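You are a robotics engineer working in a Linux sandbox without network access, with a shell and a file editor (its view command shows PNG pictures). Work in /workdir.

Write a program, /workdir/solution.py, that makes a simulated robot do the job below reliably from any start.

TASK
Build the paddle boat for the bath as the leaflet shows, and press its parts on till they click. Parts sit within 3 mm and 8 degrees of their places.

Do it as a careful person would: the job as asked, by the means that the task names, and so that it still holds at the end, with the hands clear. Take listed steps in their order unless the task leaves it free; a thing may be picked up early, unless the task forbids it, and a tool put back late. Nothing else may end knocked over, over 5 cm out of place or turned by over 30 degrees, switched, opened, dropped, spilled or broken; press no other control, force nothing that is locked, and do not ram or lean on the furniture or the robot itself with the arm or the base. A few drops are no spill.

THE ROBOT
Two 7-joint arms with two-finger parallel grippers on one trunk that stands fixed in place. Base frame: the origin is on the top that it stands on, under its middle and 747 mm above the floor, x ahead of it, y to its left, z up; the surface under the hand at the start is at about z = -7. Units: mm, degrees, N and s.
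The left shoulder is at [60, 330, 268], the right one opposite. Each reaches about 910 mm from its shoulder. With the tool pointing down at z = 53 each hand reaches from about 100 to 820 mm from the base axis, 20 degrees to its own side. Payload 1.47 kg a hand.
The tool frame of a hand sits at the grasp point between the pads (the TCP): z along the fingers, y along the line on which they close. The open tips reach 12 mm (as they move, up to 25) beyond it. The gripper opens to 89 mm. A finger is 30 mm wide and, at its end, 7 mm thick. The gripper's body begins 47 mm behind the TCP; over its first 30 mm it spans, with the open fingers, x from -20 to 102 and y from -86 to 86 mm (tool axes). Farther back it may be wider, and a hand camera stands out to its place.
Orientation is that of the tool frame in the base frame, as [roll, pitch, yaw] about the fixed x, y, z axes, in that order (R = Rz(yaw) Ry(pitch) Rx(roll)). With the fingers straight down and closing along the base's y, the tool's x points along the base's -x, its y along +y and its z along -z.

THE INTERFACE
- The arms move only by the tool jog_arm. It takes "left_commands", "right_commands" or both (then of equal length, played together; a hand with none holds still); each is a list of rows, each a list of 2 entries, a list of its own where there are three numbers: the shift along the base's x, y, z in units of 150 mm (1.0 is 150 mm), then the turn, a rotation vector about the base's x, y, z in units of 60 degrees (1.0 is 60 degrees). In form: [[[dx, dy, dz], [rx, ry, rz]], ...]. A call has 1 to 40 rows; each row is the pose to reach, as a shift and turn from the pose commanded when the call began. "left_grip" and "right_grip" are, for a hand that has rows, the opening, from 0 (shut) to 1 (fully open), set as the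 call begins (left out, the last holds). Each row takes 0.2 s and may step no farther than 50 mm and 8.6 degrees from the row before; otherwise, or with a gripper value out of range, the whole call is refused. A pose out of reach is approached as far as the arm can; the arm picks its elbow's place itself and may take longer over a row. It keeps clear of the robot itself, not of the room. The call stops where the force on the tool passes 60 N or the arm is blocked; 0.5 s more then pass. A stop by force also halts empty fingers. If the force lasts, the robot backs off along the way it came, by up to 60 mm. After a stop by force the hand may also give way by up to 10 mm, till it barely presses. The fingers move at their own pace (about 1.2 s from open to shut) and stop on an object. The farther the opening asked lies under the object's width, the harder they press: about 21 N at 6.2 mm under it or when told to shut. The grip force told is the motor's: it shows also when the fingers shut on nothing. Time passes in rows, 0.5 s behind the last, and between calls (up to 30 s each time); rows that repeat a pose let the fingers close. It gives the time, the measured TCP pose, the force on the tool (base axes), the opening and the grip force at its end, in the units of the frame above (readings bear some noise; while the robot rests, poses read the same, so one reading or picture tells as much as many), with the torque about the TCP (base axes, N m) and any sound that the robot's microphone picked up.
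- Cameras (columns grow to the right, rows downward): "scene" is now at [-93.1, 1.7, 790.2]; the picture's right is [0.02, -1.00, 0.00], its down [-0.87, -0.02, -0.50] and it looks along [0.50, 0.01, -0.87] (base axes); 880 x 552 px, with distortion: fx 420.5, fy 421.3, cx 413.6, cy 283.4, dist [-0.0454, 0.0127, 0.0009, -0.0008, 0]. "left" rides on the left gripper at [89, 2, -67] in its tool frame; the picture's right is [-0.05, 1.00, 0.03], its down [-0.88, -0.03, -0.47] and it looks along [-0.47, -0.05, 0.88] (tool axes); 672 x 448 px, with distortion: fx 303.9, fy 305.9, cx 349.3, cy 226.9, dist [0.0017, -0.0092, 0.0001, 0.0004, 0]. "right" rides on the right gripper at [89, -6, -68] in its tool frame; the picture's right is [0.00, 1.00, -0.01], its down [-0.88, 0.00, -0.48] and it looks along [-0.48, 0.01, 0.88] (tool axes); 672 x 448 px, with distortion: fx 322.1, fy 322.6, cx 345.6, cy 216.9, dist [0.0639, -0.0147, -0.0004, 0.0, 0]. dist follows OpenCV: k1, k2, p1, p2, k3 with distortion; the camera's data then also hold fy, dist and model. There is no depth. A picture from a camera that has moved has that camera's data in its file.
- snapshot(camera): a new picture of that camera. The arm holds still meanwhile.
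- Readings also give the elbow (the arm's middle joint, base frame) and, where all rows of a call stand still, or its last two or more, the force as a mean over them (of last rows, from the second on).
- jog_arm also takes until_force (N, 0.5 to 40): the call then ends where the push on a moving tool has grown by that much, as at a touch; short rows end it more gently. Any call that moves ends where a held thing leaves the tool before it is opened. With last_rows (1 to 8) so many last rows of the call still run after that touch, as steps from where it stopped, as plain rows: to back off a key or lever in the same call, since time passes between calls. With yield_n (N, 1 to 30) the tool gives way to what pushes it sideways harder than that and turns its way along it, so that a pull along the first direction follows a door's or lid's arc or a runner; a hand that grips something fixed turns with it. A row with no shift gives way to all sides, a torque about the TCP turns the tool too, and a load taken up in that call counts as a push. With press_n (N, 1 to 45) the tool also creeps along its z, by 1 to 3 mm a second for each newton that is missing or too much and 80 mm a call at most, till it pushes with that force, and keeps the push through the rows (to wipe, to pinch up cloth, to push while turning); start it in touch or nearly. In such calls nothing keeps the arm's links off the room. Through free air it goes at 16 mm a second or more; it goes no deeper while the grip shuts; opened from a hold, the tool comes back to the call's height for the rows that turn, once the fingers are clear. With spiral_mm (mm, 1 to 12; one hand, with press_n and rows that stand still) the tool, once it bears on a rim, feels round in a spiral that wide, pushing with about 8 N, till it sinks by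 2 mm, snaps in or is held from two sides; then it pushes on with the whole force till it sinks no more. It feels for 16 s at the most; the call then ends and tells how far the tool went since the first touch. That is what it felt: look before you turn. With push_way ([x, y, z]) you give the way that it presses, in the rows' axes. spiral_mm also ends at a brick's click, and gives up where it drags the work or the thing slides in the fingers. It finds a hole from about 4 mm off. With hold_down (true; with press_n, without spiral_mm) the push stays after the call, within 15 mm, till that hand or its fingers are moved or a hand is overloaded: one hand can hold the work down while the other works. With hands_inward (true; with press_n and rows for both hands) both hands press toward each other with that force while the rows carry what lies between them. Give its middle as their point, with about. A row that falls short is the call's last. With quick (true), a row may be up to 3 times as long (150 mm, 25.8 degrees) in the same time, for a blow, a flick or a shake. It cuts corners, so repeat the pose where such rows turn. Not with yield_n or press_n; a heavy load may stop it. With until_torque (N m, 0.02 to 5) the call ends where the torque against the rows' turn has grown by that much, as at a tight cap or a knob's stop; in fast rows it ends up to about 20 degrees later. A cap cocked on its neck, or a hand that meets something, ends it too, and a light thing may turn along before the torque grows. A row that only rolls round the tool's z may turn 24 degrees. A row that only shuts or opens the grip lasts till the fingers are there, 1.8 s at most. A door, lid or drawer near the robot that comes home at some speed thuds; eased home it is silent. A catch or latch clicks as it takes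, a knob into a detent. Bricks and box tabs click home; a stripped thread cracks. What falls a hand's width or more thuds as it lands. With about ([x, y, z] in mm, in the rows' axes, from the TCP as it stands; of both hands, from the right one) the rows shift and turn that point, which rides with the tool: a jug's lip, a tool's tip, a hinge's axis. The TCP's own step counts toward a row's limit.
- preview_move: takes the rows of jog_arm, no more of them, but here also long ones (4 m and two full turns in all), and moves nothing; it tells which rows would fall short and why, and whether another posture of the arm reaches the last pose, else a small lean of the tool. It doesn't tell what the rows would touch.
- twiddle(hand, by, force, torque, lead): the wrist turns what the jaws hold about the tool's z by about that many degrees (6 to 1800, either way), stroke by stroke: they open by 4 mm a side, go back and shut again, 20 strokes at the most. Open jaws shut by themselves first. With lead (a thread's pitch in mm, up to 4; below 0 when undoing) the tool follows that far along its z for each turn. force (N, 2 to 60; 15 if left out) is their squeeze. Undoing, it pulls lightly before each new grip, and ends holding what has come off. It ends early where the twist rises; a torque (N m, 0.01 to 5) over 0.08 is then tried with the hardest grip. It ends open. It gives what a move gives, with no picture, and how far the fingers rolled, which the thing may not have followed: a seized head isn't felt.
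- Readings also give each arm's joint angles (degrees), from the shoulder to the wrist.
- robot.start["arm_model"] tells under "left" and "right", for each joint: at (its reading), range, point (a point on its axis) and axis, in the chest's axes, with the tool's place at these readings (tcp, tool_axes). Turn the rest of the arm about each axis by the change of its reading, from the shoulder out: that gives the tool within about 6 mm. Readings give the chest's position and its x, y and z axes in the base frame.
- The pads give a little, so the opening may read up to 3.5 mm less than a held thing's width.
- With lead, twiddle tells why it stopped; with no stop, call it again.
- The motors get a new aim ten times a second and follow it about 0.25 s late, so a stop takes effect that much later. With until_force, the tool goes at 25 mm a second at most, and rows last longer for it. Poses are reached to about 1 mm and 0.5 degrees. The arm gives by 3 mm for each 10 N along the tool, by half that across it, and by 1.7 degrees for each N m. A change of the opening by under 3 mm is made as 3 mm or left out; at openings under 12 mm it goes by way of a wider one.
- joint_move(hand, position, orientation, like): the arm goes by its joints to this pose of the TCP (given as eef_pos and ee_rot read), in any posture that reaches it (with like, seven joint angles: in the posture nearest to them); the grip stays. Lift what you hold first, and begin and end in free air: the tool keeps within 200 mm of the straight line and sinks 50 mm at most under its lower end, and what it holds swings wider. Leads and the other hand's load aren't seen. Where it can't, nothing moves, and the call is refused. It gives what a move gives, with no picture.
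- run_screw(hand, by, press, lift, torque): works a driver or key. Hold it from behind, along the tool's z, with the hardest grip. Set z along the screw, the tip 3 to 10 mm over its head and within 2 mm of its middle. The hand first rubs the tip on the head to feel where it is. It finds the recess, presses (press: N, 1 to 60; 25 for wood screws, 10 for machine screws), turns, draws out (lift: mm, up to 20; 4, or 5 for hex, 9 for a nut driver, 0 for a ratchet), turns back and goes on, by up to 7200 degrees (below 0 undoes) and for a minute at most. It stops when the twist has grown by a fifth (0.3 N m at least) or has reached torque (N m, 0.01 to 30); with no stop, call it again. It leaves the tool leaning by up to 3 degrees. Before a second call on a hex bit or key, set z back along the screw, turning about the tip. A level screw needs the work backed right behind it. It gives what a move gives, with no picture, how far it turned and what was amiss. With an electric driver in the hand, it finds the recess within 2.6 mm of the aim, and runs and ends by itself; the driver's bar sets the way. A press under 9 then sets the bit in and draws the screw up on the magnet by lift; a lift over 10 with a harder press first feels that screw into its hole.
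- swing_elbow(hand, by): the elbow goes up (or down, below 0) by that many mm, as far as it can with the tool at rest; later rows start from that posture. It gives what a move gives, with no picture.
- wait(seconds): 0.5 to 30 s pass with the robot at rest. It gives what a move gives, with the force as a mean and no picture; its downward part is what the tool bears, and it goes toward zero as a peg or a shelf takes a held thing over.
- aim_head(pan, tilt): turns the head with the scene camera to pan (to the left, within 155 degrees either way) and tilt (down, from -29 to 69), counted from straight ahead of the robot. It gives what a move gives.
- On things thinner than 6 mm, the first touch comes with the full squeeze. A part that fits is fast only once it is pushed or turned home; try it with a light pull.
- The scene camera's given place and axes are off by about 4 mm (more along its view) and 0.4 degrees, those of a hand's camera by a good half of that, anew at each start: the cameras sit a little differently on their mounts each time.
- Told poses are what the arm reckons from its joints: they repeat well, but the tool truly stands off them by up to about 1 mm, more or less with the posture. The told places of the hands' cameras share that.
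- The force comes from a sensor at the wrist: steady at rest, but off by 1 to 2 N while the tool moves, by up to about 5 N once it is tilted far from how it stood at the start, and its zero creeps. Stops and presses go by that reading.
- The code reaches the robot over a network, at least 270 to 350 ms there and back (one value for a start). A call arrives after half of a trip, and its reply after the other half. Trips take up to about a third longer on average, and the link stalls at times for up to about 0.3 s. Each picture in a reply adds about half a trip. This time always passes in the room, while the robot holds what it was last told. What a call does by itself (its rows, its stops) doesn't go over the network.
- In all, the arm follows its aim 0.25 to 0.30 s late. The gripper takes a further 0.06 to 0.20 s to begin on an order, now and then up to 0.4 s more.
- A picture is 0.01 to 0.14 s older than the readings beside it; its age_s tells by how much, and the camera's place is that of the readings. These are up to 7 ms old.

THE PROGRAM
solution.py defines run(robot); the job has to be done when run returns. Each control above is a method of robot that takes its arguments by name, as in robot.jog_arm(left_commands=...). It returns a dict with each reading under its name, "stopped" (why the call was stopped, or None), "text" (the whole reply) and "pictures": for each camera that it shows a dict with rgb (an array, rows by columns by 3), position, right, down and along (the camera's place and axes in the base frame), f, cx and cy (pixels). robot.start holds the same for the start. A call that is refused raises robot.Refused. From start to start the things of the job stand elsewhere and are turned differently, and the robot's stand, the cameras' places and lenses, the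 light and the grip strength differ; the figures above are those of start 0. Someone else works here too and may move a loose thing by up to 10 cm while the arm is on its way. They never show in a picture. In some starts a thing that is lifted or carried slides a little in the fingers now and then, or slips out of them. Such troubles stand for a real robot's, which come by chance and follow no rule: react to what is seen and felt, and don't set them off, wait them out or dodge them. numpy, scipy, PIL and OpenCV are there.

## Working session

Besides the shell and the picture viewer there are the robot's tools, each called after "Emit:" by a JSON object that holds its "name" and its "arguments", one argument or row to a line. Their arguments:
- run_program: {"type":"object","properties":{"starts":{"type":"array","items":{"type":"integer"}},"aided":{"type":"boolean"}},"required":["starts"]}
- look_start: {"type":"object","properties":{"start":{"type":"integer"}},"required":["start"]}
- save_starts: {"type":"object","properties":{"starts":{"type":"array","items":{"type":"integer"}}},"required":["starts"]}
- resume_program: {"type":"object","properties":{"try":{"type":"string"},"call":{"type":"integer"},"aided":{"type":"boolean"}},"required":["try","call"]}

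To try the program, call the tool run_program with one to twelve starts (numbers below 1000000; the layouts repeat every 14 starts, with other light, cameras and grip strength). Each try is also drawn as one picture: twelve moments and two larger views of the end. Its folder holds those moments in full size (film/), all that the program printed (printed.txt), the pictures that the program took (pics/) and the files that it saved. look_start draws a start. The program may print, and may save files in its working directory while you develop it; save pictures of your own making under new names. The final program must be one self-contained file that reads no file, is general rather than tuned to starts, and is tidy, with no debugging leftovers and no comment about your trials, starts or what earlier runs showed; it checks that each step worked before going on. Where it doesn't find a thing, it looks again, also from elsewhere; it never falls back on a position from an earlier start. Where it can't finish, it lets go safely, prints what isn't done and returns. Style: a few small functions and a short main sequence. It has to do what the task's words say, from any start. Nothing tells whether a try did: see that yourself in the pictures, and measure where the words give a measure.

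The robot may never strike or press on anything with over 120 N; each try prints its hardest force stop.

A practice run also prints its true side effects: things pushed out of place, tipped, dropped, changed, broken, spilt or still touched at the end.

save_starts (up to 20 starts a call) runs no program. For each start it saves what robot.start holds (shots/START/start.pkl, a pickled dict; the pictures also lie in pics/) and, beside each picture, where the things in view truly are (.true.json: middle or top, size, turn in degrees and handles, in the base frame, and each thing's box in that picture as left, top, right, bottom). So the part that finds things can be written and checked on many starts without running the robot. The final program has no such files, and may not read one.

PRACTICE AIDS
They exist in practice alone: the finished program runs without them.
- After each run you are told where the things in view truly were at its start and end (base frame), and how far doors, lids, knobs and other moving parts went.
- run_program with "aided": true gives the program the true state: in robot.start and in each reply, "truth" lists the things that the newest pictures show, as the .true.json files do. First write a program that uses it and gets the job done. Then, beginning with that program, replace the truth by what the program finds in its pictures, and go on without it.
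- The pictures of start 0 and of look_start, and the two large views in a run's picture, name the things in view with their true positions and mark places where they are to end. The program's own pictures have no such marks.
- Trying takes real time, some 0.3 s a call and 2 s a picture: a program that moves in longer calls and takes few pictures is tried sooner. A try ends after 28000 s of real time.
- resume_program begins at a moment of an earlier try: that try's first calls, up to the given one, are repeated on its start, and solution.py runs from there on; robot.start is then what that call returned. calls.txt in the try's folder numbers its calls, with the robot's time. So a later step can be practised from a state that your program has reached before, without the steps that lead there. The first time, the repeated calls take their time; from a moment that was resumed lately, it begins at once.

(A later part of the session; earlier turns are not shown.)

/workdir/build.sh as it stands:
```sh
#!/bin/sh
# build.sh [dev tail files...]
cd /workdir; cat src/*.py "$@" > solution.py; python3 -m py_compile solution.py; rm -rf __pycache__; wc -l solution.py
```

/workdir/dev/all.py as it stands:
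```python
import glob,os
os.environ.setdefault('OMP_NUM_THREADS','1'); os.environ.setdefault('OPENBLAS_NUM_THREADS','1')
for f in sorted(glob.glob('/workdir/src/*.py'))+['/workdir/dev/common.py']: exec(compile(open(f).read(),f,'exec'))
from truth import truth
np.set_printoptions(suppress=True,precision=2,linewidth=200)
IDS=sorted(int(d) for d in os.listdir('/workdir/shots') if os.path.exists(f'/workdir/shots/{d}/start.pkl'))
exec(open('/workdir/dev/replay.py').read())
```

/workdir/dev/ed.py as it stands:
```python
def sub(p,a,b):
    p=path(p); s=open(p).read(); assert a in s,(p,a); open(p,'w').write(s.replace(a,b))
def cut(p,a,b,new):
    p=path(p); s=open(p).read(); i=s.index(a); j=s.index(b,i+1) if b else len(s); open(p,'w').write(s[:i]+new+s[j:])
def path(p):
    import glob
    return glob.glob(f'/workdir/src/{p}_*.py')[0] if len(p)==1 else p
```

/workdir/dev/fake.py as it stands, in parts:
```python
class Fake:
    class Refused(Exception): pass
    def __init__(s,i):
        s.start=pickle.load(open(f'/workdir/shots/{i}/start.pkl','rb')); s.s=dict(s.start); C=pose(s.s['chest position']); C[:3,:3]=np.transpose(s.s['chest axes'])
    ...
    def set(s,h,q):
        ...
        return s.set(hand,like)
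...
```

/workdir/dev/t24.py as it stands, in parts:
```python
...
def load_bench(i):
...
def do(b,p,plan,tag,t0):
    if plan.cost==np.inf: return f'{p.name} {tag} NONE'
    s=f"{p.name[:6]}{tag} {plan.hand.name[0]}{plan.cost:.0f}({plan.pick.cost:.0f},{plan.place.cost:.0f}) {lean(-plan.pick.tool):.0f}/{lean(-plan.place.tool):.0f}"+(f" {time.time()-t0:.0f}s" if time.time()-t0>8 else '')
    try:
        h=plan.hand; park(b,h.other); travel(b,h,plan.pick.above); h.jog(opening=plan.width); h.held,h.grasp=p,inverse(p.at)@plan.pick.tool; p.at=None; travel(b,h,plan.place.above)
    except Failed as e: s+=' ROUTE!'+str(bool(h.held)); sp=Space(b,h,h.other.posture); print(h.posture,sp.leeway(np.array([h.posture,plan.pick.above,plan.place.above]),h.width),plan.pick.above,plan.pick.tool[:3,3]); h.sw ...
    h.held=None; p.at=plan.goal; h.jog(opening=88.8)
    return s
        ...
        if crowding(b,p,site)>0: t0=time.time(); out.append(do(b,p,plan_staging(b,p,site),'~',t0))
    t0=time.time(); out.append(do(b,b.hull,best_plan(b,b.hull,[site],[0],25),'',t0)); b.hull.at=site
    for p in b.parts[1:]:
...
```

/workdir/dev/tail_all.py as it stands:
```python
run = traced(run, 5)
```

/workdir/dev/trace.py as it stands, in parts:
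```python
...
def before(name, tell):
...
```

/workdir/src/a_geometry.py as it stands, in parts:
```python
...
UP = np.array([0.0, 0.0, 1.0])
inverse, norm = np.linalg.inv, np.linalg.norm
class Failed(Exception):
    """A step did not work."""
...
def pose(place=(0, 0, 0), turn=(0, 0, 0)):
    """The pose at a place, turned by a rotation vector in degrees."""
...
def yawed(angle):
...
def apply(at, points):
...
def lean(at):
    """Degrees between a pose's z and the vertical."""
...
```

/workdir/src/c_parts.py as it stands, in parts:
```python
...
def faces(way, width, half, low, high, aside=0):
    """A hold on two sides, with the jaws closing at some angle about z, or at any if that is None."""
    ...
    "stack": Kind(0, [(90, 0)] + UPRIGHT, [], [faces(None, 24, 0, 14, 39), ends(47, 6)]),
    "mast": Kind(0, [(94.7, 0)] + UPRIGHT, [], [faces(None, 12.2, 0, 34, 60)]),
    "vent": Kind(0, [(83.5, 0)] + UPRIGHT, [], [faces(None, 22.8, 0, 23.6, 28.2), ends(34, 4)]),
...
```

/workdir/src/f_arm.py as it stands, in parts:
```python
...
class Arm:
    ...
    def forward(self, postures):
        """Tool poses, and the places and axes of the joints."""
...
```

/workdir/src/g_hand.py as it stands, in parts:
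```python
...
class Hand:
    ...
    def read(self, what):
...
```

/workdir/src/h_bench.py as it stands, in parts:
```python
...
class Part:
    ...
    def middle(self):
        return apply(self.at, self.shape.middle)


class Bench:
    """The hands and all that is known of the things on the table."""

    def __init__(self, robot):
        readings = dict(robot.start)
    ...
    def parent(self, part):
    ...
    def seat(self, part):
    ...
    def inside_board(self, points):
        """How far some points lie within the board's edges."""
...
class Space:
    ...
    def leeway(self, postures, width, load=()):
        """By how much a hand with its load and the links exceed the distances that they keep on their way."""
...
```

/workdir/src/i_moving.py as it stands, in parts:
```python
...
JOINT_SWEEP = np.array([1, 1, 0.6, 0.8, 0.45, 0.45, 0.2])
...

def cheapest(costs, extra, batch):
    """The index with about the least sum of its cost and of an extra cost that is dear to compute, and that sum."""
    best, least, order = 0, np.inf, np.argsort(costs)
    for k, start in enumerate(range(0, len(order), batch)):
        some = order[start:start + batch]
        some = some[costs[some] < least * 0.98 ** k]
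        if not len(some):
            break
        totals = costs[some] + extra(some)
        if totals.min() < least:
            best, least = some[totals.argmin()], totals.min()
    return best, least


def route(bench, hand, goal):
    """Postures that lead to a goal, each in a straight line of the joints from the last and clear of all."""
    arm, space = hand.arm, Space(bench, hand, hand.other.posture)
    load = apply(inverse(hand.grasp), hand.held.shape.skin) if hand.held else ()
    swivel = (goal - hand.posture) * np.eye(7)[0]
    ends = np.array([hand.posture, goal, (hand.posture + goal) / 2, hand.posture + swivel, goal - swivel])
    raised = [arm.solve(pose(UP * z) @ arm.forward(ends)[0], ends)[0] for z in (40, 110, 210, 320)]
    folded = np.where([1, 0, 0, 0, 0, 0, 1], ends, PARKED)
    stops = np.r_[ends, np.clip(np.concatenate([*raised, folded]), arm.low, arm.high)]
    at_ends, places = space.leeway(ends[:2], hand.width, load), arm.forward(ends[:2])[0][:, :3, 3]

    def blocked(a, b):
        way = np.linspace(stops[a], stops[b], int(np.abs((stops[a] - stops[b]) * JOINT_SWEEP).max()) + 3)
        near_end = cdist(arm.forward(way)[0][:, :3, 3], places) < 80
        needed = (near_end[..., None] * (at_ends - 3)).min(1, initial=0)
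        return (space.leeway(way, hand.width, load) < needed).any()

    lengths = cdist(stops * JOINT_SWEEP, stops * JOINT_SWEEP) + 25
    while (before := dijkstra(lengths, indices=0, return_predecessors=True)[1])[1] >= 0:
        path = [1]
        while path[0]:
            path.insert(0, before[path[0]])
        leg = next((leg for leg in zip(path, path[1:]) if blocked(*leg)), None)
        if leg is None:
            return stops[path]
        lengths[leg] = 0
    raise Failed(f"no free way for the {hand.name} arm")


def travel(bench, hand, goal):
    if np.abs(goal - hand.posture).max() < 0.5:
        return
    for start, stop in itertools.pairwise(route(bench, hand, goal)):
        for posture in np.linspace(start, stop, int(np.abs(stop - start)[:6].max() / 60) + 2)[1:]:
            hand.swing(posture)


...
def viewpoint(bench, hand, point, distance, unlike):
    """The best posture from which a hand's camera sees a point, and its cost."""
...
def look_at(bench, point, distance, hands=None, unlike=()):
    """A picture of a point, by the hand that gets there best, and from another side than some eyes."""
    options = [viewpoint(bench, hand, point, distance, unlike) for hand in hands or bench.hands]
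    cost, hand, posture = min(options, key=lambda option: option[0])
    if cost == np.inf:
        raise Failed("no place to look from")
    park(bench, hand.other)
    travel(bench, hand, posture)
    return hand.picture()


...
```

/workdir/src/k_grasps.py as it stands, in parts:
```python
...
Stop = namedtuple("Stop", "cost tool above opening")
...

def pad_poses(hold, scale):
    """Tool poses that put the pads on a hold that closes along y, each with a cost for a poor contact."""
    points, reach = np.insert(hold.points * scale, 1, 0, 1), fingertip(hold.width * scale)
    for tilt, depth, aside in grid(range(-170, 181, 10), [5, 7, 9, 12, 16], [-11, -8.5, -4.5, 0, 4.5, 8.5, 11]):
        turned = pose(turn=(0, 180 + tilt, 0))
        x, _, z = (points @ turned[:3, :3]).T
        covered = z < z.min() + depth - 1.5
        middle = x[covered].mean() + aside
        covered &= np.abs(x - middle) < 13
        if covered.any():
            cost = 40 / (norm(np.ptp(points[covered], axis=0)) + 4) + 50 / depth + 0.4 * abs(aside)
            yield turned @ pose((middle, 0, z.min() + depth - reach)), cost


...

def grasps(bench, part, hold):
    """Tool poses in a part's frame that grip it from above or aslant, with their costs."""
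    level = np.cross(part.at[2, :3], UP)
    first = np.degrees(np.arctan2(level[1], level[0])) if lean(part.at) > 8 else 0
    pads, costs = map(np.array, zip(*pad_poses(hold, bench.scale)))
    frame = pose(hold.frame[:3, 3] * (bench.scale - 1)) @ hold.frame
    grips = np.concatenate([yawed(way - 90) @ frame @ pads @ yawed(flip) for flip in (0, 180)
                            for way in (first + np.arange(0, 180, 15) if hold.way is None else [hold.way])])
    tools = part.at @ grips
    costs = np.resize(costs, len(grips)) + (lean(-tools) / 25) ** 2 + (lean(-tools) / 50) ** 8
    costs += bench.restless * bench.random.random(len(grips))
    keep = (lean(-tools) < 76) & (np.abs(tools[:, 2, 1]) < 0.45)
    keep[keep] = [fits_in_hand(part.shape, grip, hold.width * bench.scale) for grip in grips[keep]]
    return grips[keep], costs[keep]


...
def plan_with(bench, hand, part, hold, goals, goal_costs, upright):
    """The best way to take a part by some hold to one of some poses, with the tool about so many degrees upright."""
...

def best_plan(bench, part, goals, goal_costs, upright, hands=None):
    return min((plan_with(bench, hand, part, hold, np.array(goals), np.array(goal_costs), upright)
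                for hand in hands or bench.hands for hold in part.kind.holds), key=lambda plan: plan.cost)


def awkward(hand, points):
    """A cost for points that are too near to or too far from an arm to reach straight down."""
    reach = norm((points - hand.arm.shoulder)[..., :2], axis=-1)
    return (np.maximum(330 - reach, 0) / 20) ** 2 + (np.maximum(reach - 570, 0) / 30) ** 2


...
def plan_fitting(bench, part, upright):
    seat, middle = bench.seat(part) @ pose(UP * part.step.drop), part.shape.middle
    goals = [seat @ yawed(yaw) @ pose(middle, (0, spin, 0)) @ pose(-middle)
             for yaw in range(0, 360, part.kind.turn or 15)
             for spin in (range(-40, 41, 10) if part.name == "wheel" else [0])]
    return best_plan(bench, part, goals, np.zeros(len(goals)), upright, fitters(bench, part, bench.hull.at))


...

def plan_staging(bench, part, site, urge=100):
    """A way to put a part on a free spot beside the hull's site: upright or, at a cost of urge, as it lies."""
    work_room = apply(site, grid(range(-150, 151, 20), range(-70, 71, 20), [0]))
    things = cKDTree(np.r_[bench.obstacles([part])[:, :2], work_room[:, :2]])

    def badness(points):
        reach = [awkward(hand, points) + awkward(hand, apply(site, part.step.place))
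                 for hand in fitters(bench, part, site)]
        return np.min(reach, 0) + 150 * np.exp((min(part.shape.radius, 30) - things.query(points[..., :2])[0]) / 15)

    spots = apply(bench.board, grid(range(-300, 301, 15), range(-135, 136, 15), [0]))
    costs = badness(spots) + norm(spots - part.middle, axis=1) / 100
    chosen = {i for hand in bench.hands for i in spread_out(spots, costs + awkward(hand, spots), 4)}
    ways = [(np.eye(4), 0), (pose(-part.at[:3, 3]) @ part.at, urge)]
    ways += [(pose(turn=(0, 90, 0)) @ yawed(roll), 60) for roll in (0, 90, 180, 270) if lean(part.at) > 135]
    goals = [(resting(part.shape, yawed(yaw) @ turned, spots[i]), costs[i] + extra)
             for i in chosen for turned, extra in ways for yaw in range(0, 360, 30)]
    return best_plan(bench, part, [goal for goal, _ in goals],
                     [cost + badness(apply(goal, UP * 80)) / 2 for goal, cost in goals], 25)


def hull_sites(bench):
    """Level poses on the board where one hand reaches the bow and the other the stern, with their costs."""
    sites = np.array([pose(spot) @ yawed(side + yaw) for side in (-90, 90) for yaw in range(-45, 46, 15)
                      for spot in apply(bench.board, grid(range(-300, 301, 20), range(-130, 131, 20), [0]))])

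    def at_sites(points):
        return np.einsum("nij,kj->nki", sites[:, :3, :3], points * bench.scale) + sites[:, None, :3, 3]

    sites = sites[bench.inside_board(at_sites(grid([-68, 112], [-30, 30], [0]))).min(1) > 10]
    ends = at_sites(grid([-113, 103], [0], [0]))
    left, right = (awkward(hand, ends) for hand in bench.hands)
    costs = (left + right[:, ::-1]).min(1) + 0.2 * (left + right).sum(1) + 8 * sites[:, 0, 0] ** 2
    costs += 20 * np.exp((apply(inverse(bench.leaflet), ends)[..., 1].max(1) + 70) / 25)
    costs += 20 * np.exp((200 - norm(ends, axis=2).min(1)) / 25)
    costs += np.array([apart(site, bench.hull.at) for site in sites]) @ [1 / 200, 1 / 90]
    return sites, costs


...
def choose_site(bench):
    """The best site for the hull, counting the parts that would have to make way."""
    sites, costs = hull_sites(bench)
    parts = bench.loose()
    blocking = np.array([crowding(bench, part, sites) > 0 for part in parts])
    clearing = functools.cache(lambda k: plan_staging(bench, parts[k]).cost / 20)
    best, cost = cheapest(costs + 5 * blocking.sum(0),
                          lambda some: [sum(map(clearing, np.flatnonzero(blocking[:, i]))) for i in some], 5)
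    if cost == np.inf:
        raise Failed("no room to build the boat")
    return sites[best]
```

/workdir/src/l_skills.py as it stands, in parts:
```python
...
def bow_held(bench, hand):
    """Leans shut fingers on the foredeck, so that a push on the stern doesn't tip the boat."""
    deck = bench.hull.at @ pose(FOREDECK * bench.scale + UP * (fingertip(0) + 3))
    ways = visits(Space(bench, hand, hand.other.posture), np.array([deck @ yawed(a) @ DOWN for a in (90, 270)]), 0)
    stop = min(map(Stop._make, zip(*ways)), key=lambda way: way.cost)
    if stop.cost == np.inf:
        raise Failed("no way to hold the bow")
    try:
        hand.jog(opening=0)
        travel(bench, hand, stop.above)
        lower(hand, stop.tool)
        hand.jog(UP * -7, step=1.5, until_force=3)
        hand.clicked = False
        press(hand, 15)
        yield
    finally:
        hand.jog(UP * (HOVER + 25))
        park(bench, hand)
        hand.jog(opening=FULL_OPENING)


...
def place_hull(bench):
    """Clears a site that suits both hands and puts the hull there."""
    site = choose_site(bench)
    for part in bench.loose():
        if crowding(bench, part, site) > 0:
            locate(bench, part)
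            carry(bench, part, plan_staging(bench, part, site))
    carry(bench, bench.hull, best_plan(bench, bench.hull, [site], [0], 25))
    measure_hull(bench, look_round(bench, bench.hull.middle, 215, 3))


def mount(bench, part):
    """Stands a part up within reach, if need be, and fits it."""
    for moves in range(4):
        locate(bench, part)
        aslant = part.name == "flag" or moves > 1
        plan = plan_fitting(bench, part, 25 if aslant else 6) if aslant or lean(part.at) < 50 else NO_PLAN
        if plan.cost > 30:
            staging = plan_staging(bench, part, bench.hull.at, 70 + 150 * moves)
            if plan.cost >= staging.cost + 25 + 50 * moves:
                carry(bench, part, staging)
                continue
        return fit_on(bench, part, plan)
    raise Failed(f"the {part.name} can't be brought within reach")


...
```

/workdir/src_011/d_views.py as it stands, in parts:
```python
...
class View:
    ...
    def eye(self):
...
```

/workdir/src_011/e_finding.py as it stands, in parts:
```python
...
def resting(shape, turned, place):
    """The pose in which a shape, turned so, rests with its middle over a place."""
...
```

```bash
cd /workdir && cat > /tmp/e.py <<'E'
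exec(open('dev/ed.py').read())
sub('k','plan_staging(bench, parts[k]).cost / 20)','best_plan(bench, parts[k], [parts[k].at], [0], 25).cost / 20)')
E
python3 /tmp/e.py; (python3 dev/t24.py 3 7 4 > /tmp/a.txt 2>&1 & python3 dev/t24.py 5 11 0 > /tmp/b.txt 2>&1; wait); cat /tmp/a.txt /tmp/b.txt
```

```text
== 3 site [371. 206.] -90 8s; wheel~ l12(0,0) 10/10; vent~ r87(6,7) 13/70; duck~ l149(16,3) 1/1; flag~ l139(1,1) 2/2; hull l14(5,2) 20/20; ballas l44(14,2) 20/20; cabin l5(0,1) 0/0; wheel l9(0,2) 10/0; clip l31(6,3) 11/10; clip l28(4,6) 12/10; vent r17(1,4) 10/10; vent~ r47(7,4) 35/50; vent r16(0,5) 0/0; stack~ l32(4,0) 50/40; stack l8(2,1) 0/0; wheelh l6(0,1) 2/0; ring l30(10,4) 1/0; crown l16(1,4) 0/0; roof l15(2,2) 2/0; duck~ l81(23,16) 69/30; duck l14(1,4) 0/0; mast~ r87(2,1) 3/3; mast~ r233(2,1) 3/3; mast~ r383(1,1) 3/3; mast~ r533(1,1) 3/3; flag l72(31,7) 58/30 80
== 7 site [311. 144.] 90 4s; wheel~ r8(0,0) 0/0; vent~ l44(12,4) 25/60; hull l13(4,1) 30/30; ballas l14(0,2) 1/0; cabin l8(2,1) 1/0; wheel r8(0,1) 0/0; clip r46(20,7) 14/10; clip r42(13,7) 24/10; vent l13(0,4) 0/0; vent~ r103(12,3) 14/14; vent~ l60(21,7) 34/70; vent l17(0,7) 0/0; stack~ l28(7,0) 50/40; stack l6(0,1) 0/0; wheelh l7(0,2) 5/0; ring l31(11,4) 0/0; crown l50(20,3) 20/20; roof l15(1,3) 2/0; duck~ l86(2,0) 1/1; duck~ l72(17,16) 29/70; duck l16(1,8) 0/0; mast~ r114(9,4) 16/16; mast~ r52(14,2) 24/70; mast r6(0,0) 0/0; flag~ l85(1,1) 2/2; flag~ l232(1,1) 2/2; flag~ l382(1,1) 2/2; flag~ l532(1,1) 2/2 88
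== 4 site [456.  61.] 90 2s; vent~ r36(5,2) 43/40; hull r5(0,0) 0/0; ballas r12(0,3) 1/0; cabin r5(0,0) 0/0; wheel r8(0,0) 10/0; clip~ l43(19,1) 11/10; clip r20(0,5) 0/0; clip~ r15(1,1) 10/10; clip r19(0,5) 0/0; vent l13(0,3) 0/0; vent~ r32(3,2) 43/40; vent r14(0,6) 0/0; stack~ r26(4,3) 40/50; stack r6(0,0) 0/0; wheelh r28(10,0) 20/20; ring r61(25,5) 19/20; crown r13(1,3) 0/0; roof r13(0,1) 1/0; duck~ l100(12,2) 22/22; duck~ l54(13,14) 28/70; duck r11(1,3) 0/0; mast~ r44(12,3) 25/70; mast l9(4,0) 0/0; flag r91(50,10) 41/50 71
[ 45.63  -9.91   0.   140.5    0.    49.42 -59.38] [[ 77.5   77.5   52.96 160.39 244.61 213.22  92.71]
 [ 63.57  63.57  63.57   7.37 169.85 268.4   26.79]
 [ 72.2   72.2   57.47  68.88 148.4  381.6   42.42]] [110.83 -35.63  -0.13 170.46 -16.99  77.7    5.45] [ 83.22 206.35  33.05]
== 5 site [370. 112.] 75 5s; clip~ r44(1,0) 1/0; duck~ l122(1,1) 1/1; mast~ l63(19,4) 25/70; hull l11(4,1) 20/20; ballas l14(0,3) 1/0; cabin l5(0,0) 1/0; wheel r8(0,0) 0/0; clip r20(1,7) 2/0; clip r19(1,6) 0/0; vent~ l31(6,2) 43/40; vent l13(0,3) 0/0; vent~ l97(62,6) 36/50 ROUTE!False; vent l14(0,3) 0/0; stack~ l29(3,1) 50/40; stack l6(0,0) 0/0; wheelh l6(0,1) 1/0; ring l42(15,4) 9/10; crown l15(3,3) 0/0; roof l14(1,1) 4/0; duck~ l57(8,7) 69/30; duck l11(0,4) 0/0; mast l6(0,0) 0/0; flag~ l107(13,1) 31/31; flag l84(18,33) 55/30 74
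== 11 site [303. 156.] 60 3s; wheel~ l19(1,0) 10/10; hull l14(2,2) 40/40; ballas l15(2,5) 0/0; cabin l7(0,2) 0/0; wheel l9(0,1) 10/0; clip~ l66(9,2) 40/40; clip~ l55(7,13) 30/30; clip r44(24,5) 0/0; clip r34(12,5) 10/10; vent~ l45(8,0) 53/30; vent l16(1,6) 0/0; vent~ l88(1,1) 3/3; vent~ l29(5,2) 47/40; vent l15(0,4) 0/0; stack~ l25(1,2) 20/70; stack l7(0,1) 0/0; wheelh l7(0,3) 1/0; ring l94(41,7) 29/30; crown l17(2,4) 0/0; roof l17(3,2) 10/0; duck~ l81(41,9) 28/70; duck l13(0,5) 0/0; mast~ l45(7,3) 24/70; mast l7(0,1) 0/0; flag~ l86(3,1) 2/2; flag r107(36,36) 60/30 76
== 0 site [509.  34.] 120 1s; hull r5(0,0) 0/0; ballas r11(0,3) 1/0; cabin r5(0,0) 1/0; wheel ~ NONE; clip~[46] l14(0,0) 2/0; clip r19(0,5) 0/0; clip~ r17(1,1) 10/10; clip r19(0,5) 0/0; vent~ l40(4,6) 13/70; vent l12(0,3) 0/0; vent~ l99(66,0) 45/40; vent l14(0,3) 0/0; stack~ r32(6,3) 20/70; stack r6(1,0) 0/0; wheelh l32(7,1) 16/20; ring r25(6,3) 0/0; crown r13(1,3) 0/0; roof l32(11,1) 9/10; duck~ l87(2,1) 9/9; duck~ r56(9,5) 69/30; duck r11(0,3) 0/0; mast~ l60(19,9) 25/70; mast l6(0,0) 0/0; flag l83(37,15) 31/60 72
```

```bash
cd /workdir && cat > /tmp/e.py <<'E'
exec(open('dev/ed.py').read())
sub('c','faces(None, 12.2, 0, 34, 60)','faces(None, 12.2, 0, 22, 42)')
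sub('k','def grasps(bench, part, hold):','def grasps(bench, part, hold, goal):')
cut('k','    level = np.cross(part.at[2','    pads, costs','''    level = np.cross(part.at[2, :3] + goal[2, :3], UP)
    first = np.degrees(np.arctan2(level[1], level[0])) if norm(level) > 0.14 else 0
''')
sub('k','grasps(bench, part, hold)\n','grasps(bench, part, hold, goals[0])\n')
sub('k','''def plan_staging(bench, part, site, urge=100):
    """A way to put a part on a free spot beside the hull's site: upright or, at a cost of urge, as it lies."""''','''def free_poses(bench, part, site, ways):
    """Poses in which a part, turned in some ways, rests on free spots beside the hull's site, and their costs."""''')
cut('k','    ways = [(np.eye(4), 0)','def hull_sites','''    poses, costs = zip(*((resting(part.shape, yawed(yaw) @ turned, spots[i]), costs[i])
                         for i in chosen for turned in ways for yaw in range(0, 360, 30)))
    return np.array(poses), costs + badness(np.array([apply(at, UP * 80) for at in poses])) / 2


def plan_staging(bench, part, site, urge=100):
    """A way to stand a part on a free spot or, if that costs more than urge, to lay it where it is handier."""
    standing, costs = free_poses(bench, part, site, [pose()])
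    plan = best_plan(bench, part, standing, costs)
    if plan.cost < urge or lean(part.at) < 50:
        return plan
    later = copy.copy(part)
    later.at = bench.seat(part) if part.name == "flag" and bench.parent(part).mounted else standing[costs.argmin()]
    on_side = [pose(turn=(0, 90, 0)) @ yawed(roll) for roll in range(0, 360, 90)]
    lying, costs = free_poses(bench, part, site, on_side if lean(part.at) > 135 else [part.at])
    handy = best_plan(bench, later, lying, costs).goal
    costs += [urge - 10 if np.array_equal(at, handy) else urge + 50 for at in lying]
    return min(plan, best_plan(bench, part, lying, costs), key=lambda plan: plan.cost)


''')
sub('k','def best_plan(bench, part, goals, goal_costs, upright, hands=None):','def best_plan(bench, part, goals, goal_costs=0, upright=25, hands=None):')
sub('k','np.array(goals), np.array(goal_costs), upright)','np.array(goals), goal_costs, upright)')
sub('k','goals, np.zeros(len(goals)), upright','goals, 0, upright')
sub('k','[parts[k].at], [0], 25)','[parts[k].at])')
sub('l','[site], [0], 25)','[site])')
sub('l','70 + 150 * moves','85 + 150 * moves')
s=open('dev/t24.py').read()
s=s.replace('70+150','85+150').replace("[site],[0],25","[site]").replace("print(h.posture,sp.leeway(np.array([h.posture,plan.pick.above,plan.place.above]),h.width)","print(h.posture,sp.leeway(np.linspace(np.r_[60,plan.pick.above[1:]],plan.pick.above,12),h.width)")
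open('dev/t24.py','w').write(s)
E
python3 /tmp/e.py; (python3 dev/t24.py 3 7 13 > /tmp/a.txt 2>&1 & python3 dev/t24.py 5 1 6 > /tmp/b.txt 2>&1; wait); cat /tmp/a.txt /tmp/b.txt | sed 's/ballas.*stack/.. stack/'
```

```text
== 3 site [371. 206.] -90 7s; wheel~ l12(0,0) 10/10; vent~ r87(6,7) 13/70; duck~ l184(13,5) 11/11; flag~ l142(1,1) 2/2; hull l14(5,2) 20/20; .. stack l6(0,1) 0/0; wheelh l6(0,1) 2/0; ring l30(10,4) 1/0; crown l16(1,4) 0/0; roof l15(2,2) 2/0; duck~ l67(9,16) 69/30; duck l13(0,4) 0/0; mast~ r95(3,0) 3/3; mast~ l37(4,4) 33/70; mast l9(0,3) 0/0; flag l73(34,8) 48/40 87
== 7 site [311. 144.] 90 4s; wheel~ r8(0,0) 0/0; vent~ l44(12,4) 25/60; hull l13(4,1) 30/30; .. stack l6(0,1) 0/0; wheelh l7(0,2) 5/0; ring l31(11,4) 0/0; crown l50(20,3) 20/20; roof l15(1,3) 2/0; duck~ l96(2,1) 1/1; duck~ l69(17,16) 29/70; duck l16(1,8) 0/0; mast~ l135(13,9) 26/26; mast~ l56(10,4) 34/60; mast r9(0,3) 0/0; flag~ l91(1,1) 2/2; flag r100(36,14) 71/20 90
== 13 site [281. 132.] 90 5s; wheel~ l20(4,1) 10/10; clip~ r24(1,1) 1/0; hull l18(7,1) 40/40; .. stack l6(0,1) 0/0; wheelh l8(0,3) 2/0; ring l27(7,4) 1/0; crown l47(17,3) 19/20; roof l18(1,2) 10/10; duck~ l63(20,5) 58/40; duck r11(0,3) 0/0; mast~ l102(1,0) 3/3; mast~ r37(6,1) 63/40; mast r8(0,0) 10/10; flag~ l148(1,0) 2/2; flag~ l295(0,0) 2/2; flag~ l445(0,0) 2/2; flag~ l595(0,0) 2/2 96
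[ 45.63  -9.91   0.   140.5    0.    49.42 -59.38] [[ 63.57  63.57  63.57 104.29 169.85 297.05  26.79]
 [ 63.57  63.57  63.11  85.79 169.85 286.    26.79]
 [ 63.57  63.11  51.19  67.73 169.85 276.82  26.79]
 [ 54.85  51.19  45.68  50.37 169.85 269.7   26.79]
 [ 46.1   45.85  44.76  34.12 169.85 264.81  26.79]
 [ 47.05  46.11  44.11  19.51 169.85 262.26  26.79]
 [ 49.18  47.84  42.17   7.28 169.85 259.56  26.79]
 [ 63.57  58.28  42.91  -1.69 169.85 257.15  26.79]
 [ 63.57  63.57  45.72  -6.47 169.85 257.1   26.79]
 [ 63.57  63.57  63.57  -6.45 169.85 259.41  26.79]
 [ 63.57  63.57  63.57  -1.63 169.85 263.17  26.79]
 [ 63.57  63.57  63.57   7.37 169.85 268.4   26.79]] [110.83 -35.63  -0.13 170.46 -16.99  77.7    5.45] [ 83.22 206.35  33.05]
== 5 site [370. 112.] 75 5s; clip~ r44(1,0) 1/0; duck~ l114(1,1) 1/1; mast~ l56(17,4) 35/60; hull l11(4,1) 20/20; .. stack l6(0,0) 0/0; wheelh l6(0,1) 1/0; ring l42(15,4) 9/10; crown l15(3,3) 0/0; roof l14(1,1) 4/0; duck~ l58(9,7) 69/30; duck l11(0,4) 0/0; mast l9(0,3) 0/0; flag~ l117(13,4) 31/31; flag r60(20,7) 55/30 79
== 1 site [329. 105.] -105 6s; clip~ l17(1,0) 1/0; clip~ l30(4,0) 3/0; vent~ l41(3,2) 36/50; hull r7(2,0) 10/10; .. stack l6(0,0) 0/0; wheelh l6(1,1) 12/0; ring l33(14,4) 0/0; crown l15(2,3) 1/0; roof l15(2,1) 3/0; duck~ l79(37,7) 58/40; duck l11(0,3) 0/0; mast~ l44(12,3) 25/70; mast l7(0,0) 0/0; flag~ l90(2,0) 2/2; flag l72(28,6) 62/30 66
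== 6 site [312. -81.] 90 4s; .. stack l6(0,0) 0/0; wheelh l15(6,0) 10/10; ring l26(7,4) 1/0; crown l14(2,3) 0/0; roof r17(3,2) 8/0; duck~ r60(5,13) 69/30; duck r11(0,3) 0/0; mast~ r37(7,2) 25/70; mast r9(0,3) 0/0; flag~ r87(0,0) 3/3; flag r84(41,8) 59/30 82
```

```bash
cd /workdir && cat > /tmp/e.py <<'E'
exec(open('dev/ed.py').read())
cut('k','    standing, costs = free_poses','def hull_sites','''    standing, costs = free_poses(bench, part, site, [pose()])
    if part.name == "flag":
        standing, costs = np.r_[standing, pose(UP * 5) @ standing], np.r_[costs, costs + 20]
    plan = best_plan(bench, part, standing, costs)
    if plan.cost < urge or lean(part.at) < 50:
        return plan
    sequels = [standing[costs.argmin()]]
    if part.name == "flag":
        sequels = [pose(UP * 5) @ sequels[0]] + ([bench.seat(part)] if bench.parent(part).mounted else [])
    on_side = [pose(turn=(0, 90, 0)) @ yawed(roll) for roll in range(0, 360, 90)]
    lying, costs = free_poses(bench, part, site, on_side if lean(part.at) > 135 else [part.at])
    handy = least(best_plan(bench, part.imagined(at), lying, costs) for at in sequels).goal
    costs += [urge - 10 if np.array_equal(at, handy) else urge + 50 for at in lying]
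    return least([plan, best_plan(bench, part, lying, costs)])


''')
cut('k','    return min((plan_with','def awkward','''    return least(plan_with(bench, hand, part, hold, np.array(goals), goal_costs, upright)
                 for hand in hands or bench.hands for hold in part.kind.holds)


''')
sub('k','def pad_poses','''def least(options):
    return min(options, key=lambda option: option[0])


def pad_poses''')
sub('l','min(map(Stop._make, zip(*ways)), key=lambda way: way.cost)','least(map(Stop._make, zip(*ways)))')
sub('i','''    options = [viewpoint(bench, hand, point, distance, unlike) for hand in hands or bench.hands]
    cost, hand, posture = min(options, key=lambda option: option[0])
''','''    cost, hand, posture = least(viewpoint(bench, hand, point, distance, unlike) for hand in hands or bench.hands)
''')
cut('k','def least(options)','def pad_poses','')
sub('i','def cheapest(','''def least(options):
    """Of some tuples that begin with a cost, the one that costs least."""
    return min(options, key=lambda option: option[0])


def cheapest(''')
s=open(path('i')).read(); i=s.index('def cheapest('); j=s.index('def route')
body=s[i:j].replace('best, least','best, lowest').replace('< least','< lowest'); open(path('i'),'w').write(s[:i]+body+s[j:])
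sub('h','''        return apply(self.at, self.shape.middle)
''','''        return apply(self.at, self.shape.middle)

    def imagined(self, at):
        twin = copy.copy(self)
        twin.at = at
        return twin
''')
cut('i','    def blocked(a, b)','def travel','''    def shortfall(a, b):
        way = np.linspace(stops[a], stops[b], int(np.abs((stops[a] - stops[b]) * JOINT_SWEEP).max()) + 3)
        near_end = cdist(arm.forward(way)[0][:, :3, 3], places) < 80
        return ((near_end[..., None] * (at_ends - 3)).min(1, initial=0) - space.leeway(way, hand.width, load)).max()

    lengths, checked = cdist(stops * JOINT_SWEEP, stops * JOINT_SWEEP) + 25, set()
    while (before := dijkstra(lengths, indices=0, return_predecessors=True)[1])[1] >= 0:
        path = [1]
        while path[0]:
            path.insert(0, before[path[0]])
        legs = set(itertools.pairwise(path)) - checked
        if not legs:
            return stops[path]
        checked |= legs
        for leg in legs:
            short = shortfall(*leg)
            lengths[leg] = (lengths[leg] + 1000 * (short > 0)) * (short < 9)
    raise Failed(f"no free way for the {hand.name} arm")


''')
E
python3 /tmp/e.py; (python3 dev/t24.py 13 10 > /tmp/a.txt 2>&1 & python3 dev/t24.py 5 12 > /tmp/b.txt 2>&1; wait); cat /tmp/a.txt /tmp/b.txt | sed 's/ballas.*clip/.. clip/'
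```

```text
== 13 site [281. 132.] 90 5s; wheel~ l20(4,1) 10/10; clip~ r24(1,1) 1/0; hull l18(7,1) 40/40; .. clip r19(0,5) 0/0; vent~ l75(30,21) 13/70; vent l14(1,4) 0/0; vent~ l96(1,1) 2/2; vent~ l30(5,2) 48/40; vent l13(1,4) 0/0; stack~ l36(7,3) 19/70; stack l6(0,1) 0/0; wheelh l8(0,3) 2/0; ring l27(7,4) 1/0; crown l47(17,3) 19/20; roof l18(1,2) 10/10; duck~ l63(20,5) 58/40; duck r11(0,3) 0/0; mast~ l102(1,0) 3/3; mast~ r37(6,1) 63/40; mast r8(0,0) 10/10; flag~ l89(1,0) 2/2; flag~ r87(19,11) 61/30; flag r13(0,6) 0/0 82
== 10 site [347. 103.] 75 4s; duck~ l167(1,1) 1/1; mast~ r43(11,2) 35/60; flag~ l115(34,2) 72/20; hull l11(2,1) 20/20; .. clip r21(0,7) 1/0; vent~ l96(4,2) 8/8; vent~ r28(2,1) 52/30; vent r13(0,3) 0/0; vent ~ NONE; stack~ l27(3,1) 50/40; stack l6(0,0) 0/0; wheelh l6(1,0) 0/0; ring l23(4,4) 1/0; crown l14(1,3) 0/0; roof l14(1,2) 2/0; duck~ l58(5,12) 69/30; duck l13(0,4) 0/0; mast l9(0,4) 0/0; flag l11(1,1) 0/0 64
== 5 site [370. 112.] 75 5s; clip~ r44(1,0) 1/0; duck~ l114(1,1) 1/1; mast~ l56(17,4) 35/60; hull l11(4,1) 20/20; .. clip r19(1,6) 0/0; vent~ l31(6,2) 43/40; vent l13(1,3) 0/0; vent~ l97(62,6) 36/50; vent l14(0,3) 0/0; stack~ l28(3,1) 50/40; stack l6(0,0) 0/0; wheelh l6(0,1) 1/0; ring l42(15,4) 9/10; crown l15(3,3) 0/0; roof l14(1,1) 4/0; duck~ l58(9,7) 69/30; duck l11(0,4) 0/0; mast l9(0,3) 0/0; flag~ l113(13,1) 31/31; flag l84(18,33) 55/30 71
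== 12 site [561.  52.] 90 1s; hull r5(0,0) 0/0; .. clip r20(0,5) 0/0; vent~ l47(13,6) 13/70; vent r13(0,3) 0/0; vent~ l66(33,0) 42/30; vent r14(0,3) 0/0; stack~ l39(13,4) 20/70; stack l6(0,0) 0/0; wheelh l6(0,1) 0/0; ring r23(4,3) 1/0; crown r14(2,3) 0/0; roof r17(5,1) 3/0; duck~ l100(6,0) 14/14; duck~ l35(2,9) 28/70; duck r11(0,3) 0/0; mast ~ NONE; flag l99(52,16) 40/50 68
```

```bash
cd /workdir && cat > /tmp/e.py <<'E'
exec(open('dev/ed.py').read())
sub('c',' [faces(None, 12.2, 0, 22, 42)]),','\n                 [faces(None, 12.2, 0, 22, 42), faces(None, 12.2, 0, 42, 62), faces(None, 21, 0, 1, 14)]),')
E
python3 /tmp/e.py; cat > dev/t28.py <<'E'
__name__='x'; exec(open('/workdir/dev/t24.py').read())
for i,n in ((10,'vent'),(12,'mast')):
  b=load_bench(i); print(b.board[:3,3],b.leaflet[:3,3])
  for p in b.parts:
    if p.name==n: print(p.middle,lean(p.at),apply(inverse(b.leaflet),p.middle),b.inside_board(p.middle),best_plan(b,p,[p.at]).cost)
E
python3 dev/t28.py; ./build.sh dev/recorder.py dev/trace.py dev/tail_all.py; (nohup sh -c 'sleep 300; top -b -n 2 -d 5 | tail -25' > /tmp/top.txt 2>&1 &)
```

```text
[412.66 326.99   4.25] [601.4  325.25   2.34]
[425.87 -41.75   6.78] 82.26291001933109 [ 417.3  -125.46    4.76] -39.97881899008223 inf
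[374.04 -95.17   7.88] 88.49488851439888 [ 482.35 -171.53    5.94] -102.8940402455533 inf
[503.6  110.05   4.3 ] [462.93 282.09   4.62]
[784.67  83.37  13.19] 94.61419579438794 [ 252.21 -274.44    8.45] 70.34257940199186 121.94190192960966
1801 solution.py
```

Emit:
{"name": "run_program", "arguments": {
  "starts": [4,1],
  "aided": true
}}

```text
start 4: the program ran to its end; ended at 1507 s after 747 calls; force stops 0; side effects: none; picture: runs/014_start4/film.png
truly, at the start (base frame, mm): boat hull middle [468.0, 46.0, 23.0], turned 16.0 degrees; ballast block middle [328.0, -59.0, 15.0], turned 34.0 degrees; paddle wheel middle [670.0, 40.0, 28.0], turned -15.0 degrees; life ring middle [117.0, 160.0, 5.0], turned 43.0 degrees; boat cabin middle [220.0, 93.0, 20.0], turned 77.0 degrees; axle clip middle [680.0, 250.0, 7.0], turned -140.0 degrees; axle clip middle [525.0, 252.0, 7.0], turned -133.0 degrees; deck vent middle [406.0, 129.0, 10.0], turned -36.0 degrees; deck vent middle [623.0, 251.0, 10.0], turned 16.0 degrees; wheelhouse middle [70.0, -131.0, 9.0], turned -160.0 degrees; smokestack middle [158.0, 12.0, 11.0], turned -172.0 degrees; wheelhouse roof middle [336.0, 192.0, 6.0], turned 1.0 degrees; smokestack crown middle [329.0, 102.0, 7.0], turned 31.0 degrees; duck captain middle [722.0, 248.0, 11.0], turned -7.0 degrees; boat mast middle [610.0, 160.0, 8.0], turned -120.0 degrees; boat flag middle [379.0, 262.0, 7.0], turned 4.0 degrees
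truly, at the end (base frame, mm): boat hull middle [461.0, 62.0, 23.0], turned 88.0 degrees; paddle wheel middle [457.0, -55.0, 34.0], turned 88.0 degrees; life ring middle [460.0, 41.0, 76.0], turned 147.0 degrees; boat cabin middle [461.0, 62.0, 57.0], turned 88.0 degrees; axle clip middle [423.0, -53.0, 48.0], turned 88.0 degrees; axle clip middle [493.0, -55.0, 48.0], turned -92.0 degrees; deck vent middle [482.0, -2.0, 54.0], turned -39.0 degrees; deck vent middle [436.0, 0.0, 54.0], turned 178.0 degrees; wheelhouse middle [462.0, 85.0, 87.0], turned -92.0 degrees; smokestack middle [460.0, 41.0, 94.0], turned -36.0 degrees; wheelhouse roof middle [462.0, 85.0, 104.0], turned 88.0 degrees; smokestack crown middle [460.0, 41.0, 120.0], turned 111.0 degrees; duck captain middle [463.0, 131.0, 60.0], turned -46.0 degrees; boat mast middle [464.0, 170.0, 78.0], turned -165.0 degrees; boat flag middle [453.0, 167.0, 122.0], turned 15.0 degrees; boat leaflet middle [373.0, 390.0, 124.0], turned 14.0 degrees
594 the fingers don't hold the part
615 the fingers don't hold the part
636 the fingers don't hold the part
wall 2441 cpu 194

start 1: the program ran to its end; ended at 1890 s after 938 calls; force stops 0; side effects: none; picture: runs/014_start1/film.png
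truly, at the start (base frame, mm): boat hull middle [283.0, 321.0, 31.0], turned -153.0 degrees; ballast block middle [239.0, 519.0, 16.0], turned -85.0 degrees; paddle wheel middle [506.0, 96.0, 35.0], turned 64.0 degrees; life ring middle [476.0, 353.0, 12.0], turned 19.0 degrees; boat cabin middle [499.0, 465.0, 27.0], turned -165.0 degrees; axle clip middle [396.0, 168.0, 14.0], turned -100.0 degrees; axle clip middle [353.0, 55.0, 14.0], turned -97.0 degrees; deck vent middle [357.0, 141.0, 17.0], turned 47.0 degrees; deck vent middle [202.0, 100.0, 14.0], turned -162.0 degrees; wheelhouse middle [597.0, 613.0, 20.0], turned 166.0 degrees; smokestack middle [373.0, 608.0, 19.0], turned -139.0 degrees; wheelhouse roof middle [259.0, 593.0, 7.0], turned -14.0 degrees; smokestack crown middle [341.0, 462.0, 14.0], turned -66.0 degrees; duck captain middle [430.0, 27.0, 19.0], turned -94.0 degrees; boat mast middle [528.0, 182.0, 15.0], turned -149.0 degrees; boat flag middle [440.0, -55.0, 14.0], turned 104.0 degrees
truly, at the end (base frame, mm): boat hull middle [323.0, 121.0, 31.0], turned -107.0 degrees; paddle wheel middle [360.0, 234.0, 42.0], turned 73.0 degrees; life ring middle [330.0, 143.0, 85.0], turned -5.0 degrees; boat cabin middle [323.0, 121.0, 66.0], turned -107.0 degrees; axle clip middle [323.0, 245.0, 57.0], turned 73.0 degrees; axle clip middle [391.0, 225.0, 57.0], turned 73.0 degrees; deck vent middle [364.0, 176.0, 63.0], turned 63.0 degrees; deck vent middle [319.0, 190.0, 63.0], turned 116.0 degrees; wheelhouse middle [316.0, 99.0, 96.0], turned 74.0 degrees; smokestack middle [329.0, 142.0, 104.0], turned -121.0 degrees; wheelhouse roof middle [316.0, 99.0, 114.0], turned 74.0 degrees; smokestack crown middle [329.0, 142.0, 129.0], turned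 -156.0 degrees; duck captain middle [302.0, 54.0, 68.0], turned 122.0 degrees; boat mast middle [291.0, 16.0, 87.0], turned -107.0 degrees; boat flag middle [486.0, -34.0, 12.0], turned 43.0 degrees; bath boat board middle [421.0, 290.0, 3.0], turned -102.0 degrees
182 the cabin doesn't click
473 the stack doesn't slide on
760 the boat has moved
853 the flag can't be brought within reach
931 the flag can't be brought within reach
enough
wall 2983 cpu 264
```

```bash
cd /workdir; head -14 /tmp/top.txt | cut -c1-100; grep -E "TAKE|FAILED|width" runs/014_start4/trace.txt | cut -c1-170; sed -n '/CHECKPOINT flag/,$p' runs/014_start4/trace.txt | cut -c1-190
```

```text
  355 root       0 -20       0      0      0 I   0.0   0.0   0:00.00 kworker/R+
  356 root       0 -20       0      0      0 I   0.0   0.0   0:00.06 kworker/1+
  364 root      20   0       0      0      0 S   0.0   0.0   0:00.00 jbd2/vdb-8
  365 root       0 -20       0      0      0 I   0.0   0.0   0:00.00 kworker/R+
  367 root       0 -20       0      0      0 I   0.0   0.0   0:00.02 kworker/0+
  449 643       20   0    3512   1148   1032 S   0.0   0.0   0:03.50 memfd:sea+
  451 agent     20   0    6084   5092   3740 S   0.0   0.1   0:00.27 bash
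 2789 root      20   0       0      0      0 I   0.0   0.0   0:00.06 kworker/u+
 3582 root      20   0       0      0      0 I   0.0   0.0   0:00.08 kworker/u+
 4050 root      20   0       0      0      0 I   0.0   0.0   0:00.00 kworker/0+
 4145 root      20   0       0      0      0 I   0.0   0.0   0:00.01 kworker/u+
 4396 root      20   0       0      0      0 I   0.0   0.0   0:00.08 kworker/1+
 4397 root      20   0       0      0      0 I   0.0   0.0   0:00.11 kworker/0+
 4406 root      20   0       0      0      0 I   0.0   0.0   0:00.00 kworker/1+
71 TAKE vent right cost 36 (5,2) lean 43/40 w 23.7 [406.8 129.4   9.9] L83 -> [224.6 -63.1  -0.8] L0 t 155.2
84 TAKE hull right cost 5 (0,0) lean 0/0 w 28.2 [468.7  46.5  23.1] L0 -> [455.8  60.9  -0.8] L0 t 185.8
106 TAKE ballast right cost 12 (0,3) lean 1/0 w 25.5 [327.3 -59.1  14.6] L1 -> [455.7  60.6  22. ] L0 t 231.7
126 TAKE cabin right cost 5 (0,0) lean 0/0 w 55.0 [220.7  93.   20.1] L0 -> [455.5  60.6  36.7] L0 t 270.4
152 TAKE wheel right cost 8 (0,0) lean 10/0 w 45.7 [669.7  39.8  28.2] L0 -> [455.  -61.1   6.9] L10 t 312.9
177 TAKE clip left cost 45 (21,1) lean 11/10 w 16.6 [681.1 249.9   6.7] L2 -> [282.8  13.8  -0.7] L0 t 363.6
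194 TAKE clip right cost 21 (1,5) lean 5/0 w 28.0 [283.1  13.5   7.1] L5 -> [420.5 -55.7  40.5] L0 t 406.5
236 TAKE clip right cost 15 (0,1) lean 9/10 w 16.6 [525.7 252.2   7.6] L1 -> [228.8 173.4  -0.7] L0 t 491.0
254 TAKE clip right cost 19 (1,6) lean 1/0 w 28.0 [229.7 174.4   7.3] L1 -> [490.7 -55.5  40.6] L0 t 527.8
294 TAKE vent right cost 33 (3,2) lean 43/40 w 23.7 [623.1 251.2  10.3] L83 -> [300.9   2.5  -0.7] L0 t 605.1
314 TAKE vent right cost 11 (0,3) lean 1/0 w 23.7 [300.4  -0.1  16.9] L1 -> [434.   -1.7  36.5] L0 t 649.4
346 TAKE vent left cost 14 (0,4) lean 3/0 w 23.7 [225.  -62.8  18.3] L3 -> [480.5  -2.4  36.5] L0 t 706.9
381 TAKE stack right cost 25 (3,3) lean 39/50 w 24.9 [158.6  12.9  11.5] L89 -> [174.   18.9  -0.7] L0 t 774.9
400 TAKE stack right cost 6 (0,0) lean 0/0 w 24.9 [173.6  19.8  23.7] L0 -> [455.8  38.7  69.8] L0 t 819.4
423 TAKE wheelhouse right cost 28 (10,0) lean 20/20 w 39.5 [  70.2 -130.9    8.8] L0 -> [456.3  83.   69.9] L0 t 862.0
453 TAKE ring right cost 53 (17,5) lean 20/20 w 44.1 [117.7 160.2   5.8] L0 -> [456.7  39.   72.8] L0 t 917.5
480 TAKE crown right cost 14 (1,3) lean 0/0 w 29.9 [329.2 102.4   6.6] L0 -> [457.   41.2 111.4] L0 t 974.6
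503 TAKE roof right cost 13 (1,1) lean 1/0 w 47.8 [337.7 191.8   5.6] L1 -> [456.7  83.5  96.9] L0 t 1016.4
529 TAKE duck left cost 104 (11,2) lean 16/16 w 25.8 [721.2 247.   13.4] L94 -> [242.6 -25.4  13.9] L94 t 1066.0
546 TAKE duck left cost 56 (12,6) lean 66/30 w 25.8 [259.2  -6.8  11. ] L96 -> [256.7  -9.1  -0.7] L0 t 1105.5
564 TAKE duck right cost 11 (0,3) lean 1/0 w 25.8 [257.2  -6.1  22.6] L1 -> [456.9 130.3  36.8] L0 t 1146.4
589 TAKE mast right cost 38 (5,3) lean 25/70 w 12.7 [610.4 160.3   8. ] L95 -> [627.9 238.7  -0.7] L0 t 1197.5
594    width 16.9
594 FAILED the fingers don't hold the part ['grip_part', 'check_grip']
610 TAKE mast right cost 44 (10,3) lean 25/70 w 12.7 [610.  160.5   6.9] L95 -> [642.4 242.2  -0.7] L0 t 1238.8
615    width 17.9
615 FAILED the fingers don't hold the part ['grip_part', 'check_grip']
631 TAKE mast right cost 41 (7,3) lean 25/70 w 12.7 [609.9 160.2   7.6] L95 -> [642.4 242.2  -0.7] L0 t 1279.8
636    width 17.9
636 FAILED the fingers don't hold the part ['grip_part', 'check_grip']
650 TAKE mast right cost 43 (11,3) lean 25/70 w 12.7 [609.7 160.    7.9] L95 -> [642.4 242.2  -0.7] L0 t 1318.4
670 TAKE mast left cost 11 (5,0) lean 0/0 w 12.7 [640.4 241.4  40. ] L0 -> [464.3 169.5  36.6] L0 t 1365.6
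695 TAKE flag left cost 87 (47,9) lean 48/40 w 39.7 [378.6 262.4   7.3] L88 -> [463.7 169.1 108.6] L0 t 1421.7
690 CHECKPOINT flag
695 TAKE flag left cost 87 (47,9) lean 48/40 w 39.7 [378.6 262.4   7.3] L88 -> [463.7 169.1 108.6] L0 t 1421.7
697    grip_part flag 0.78 [-1.2 -0.2  0. ] [-0. -0. -0.] err [-1.6  0.2  0.3] lean 88/90
704    follow_held flag 0.82 [-2.1 -0.9  1.7] [0.4 0.8 0.4] err [-1.   1.2 -1.2] lean 0/1
704    fit_hull hull 0.77 [-1.7  0.2  0. ] [ 0.   0.  -0.2] err [-1.9 -0.2  0.3] lean 0/0
704    take_aim mast 0.78 [ 0.2  0.3 -0.2] [0. 0. 0.] err [-1.5  0.2  0.1] lean 0/0
706    follow_held flag 0.78 [-0.8  0.   0.8] [ 0.  -0.1 -0.1] err [-1.1 -1.5 -1. ] lean 0/1
706    fit_hull hull 0.65 [-0. -0.  0.] [0. 0. 0.] err [-1.9 -0.2  0.3] lean 0/0
706    take_aim mast 0.78 [ 0.2  0.3 -0.1] [0. 0. 0.] err [-1.7  0.2  0.1] lean 0/0
706    aim [446.3 189.6 129.5]
708      jog l [ -0.1  -0.4 -14.5] [-0.1  0.3 -0.3] -> [446.8 189.7 139.8] F [0.7 1.4 1.1] 39.3  stopped in row 6 (left hand): the force 
711      jog l [ -0.2   0.7 -14.5] [-0.3  0.4 -0.1] -> [446.6 190.7 140. ] F [0.7 1.6 1.1] 39.3  stopped in row 6 (left hand): the force 
714      jog l [  0.1   0.3 -13.4] [-0.1 -0.4 -0. ] -> [447.4 187.8 138.5] F [0.9 1.4 1. ] 39.3  stopped in row 7 (left hand): the force 
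717      jog l [ -0.   1. -14.] [-0.   0.3  0. ] -> [448.1 189.4 139.7] F [0.9 2.2 0.6] 39.3  stopped in row 5 (left hand): the force 
720      jog l [ -0.2   0.4 -13.4] [0.2 0.  0.1] -> [445.5 190.1 140. ] F [0.3 2.  1.2] 39.3  stopped in row 6 (left hand): the force 
723      jog l [  0.6   0.8 -13.8] [0.2 0.  0.1] -> [447.5 190.8 140.1] F [0.6 1.6 0.9] 39.3  stopped in row 6 (left hand): the force 
726      jog l [ -0.2  -0.7 -13.8] [-0.2 -0.3  0.2] -> [446.  188.5 139.9] F [0.4 1.9 0.6] 39.3  stopped in row 6 (left hand): the force 
729      jog l [  0.1  -0.7 -13.6] [-0.  -0.   0.1] -> [448.3 188.1 138.7] F [0.6 1.6 0.7] 39.3  stopped in row 7 (left hand): the force 
732      jog l [ -0.1  -0.  -13.6] [-0.2  0.2 -0.2] -> [445.5 190.4 139.6] F [0.4 1.6 0.5] 39.3  stopped in row 6 (left hand): the force 
735      jog l [  0.   -0.1 -13.4] [ 0.1 -0.2  0.1] -> [446.2 191.3 139.7] F [0.6 1.8 1.1] 39.3  stopped in row 5 (left hand): the force 
738      jog l [  0.1   0.2 -13.9] [0.2 0.  0.1] -> [446.9 187.5 130.6] F [0.5 1.5 1.8] 39.3  
739      jog l [ 0.  0. -2.] [0. 0. 0.] -> [447.5 187.5 130.4] F [-0.6  1.5  6.1] 39.3  
740      jog l [-2.   0.  -3.2] [0.6 0.8 0.3] -> [447.2 187.6 130.5] F [ 1.2  0.  11.2] 39.3  
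741      jog l [-2.3 -0.6 -5.1] [ 0.   0.6 -0.3] -> [447.1 187.  129.5] F [ 1.2  0.8 17.5] 39.3 snap 
```

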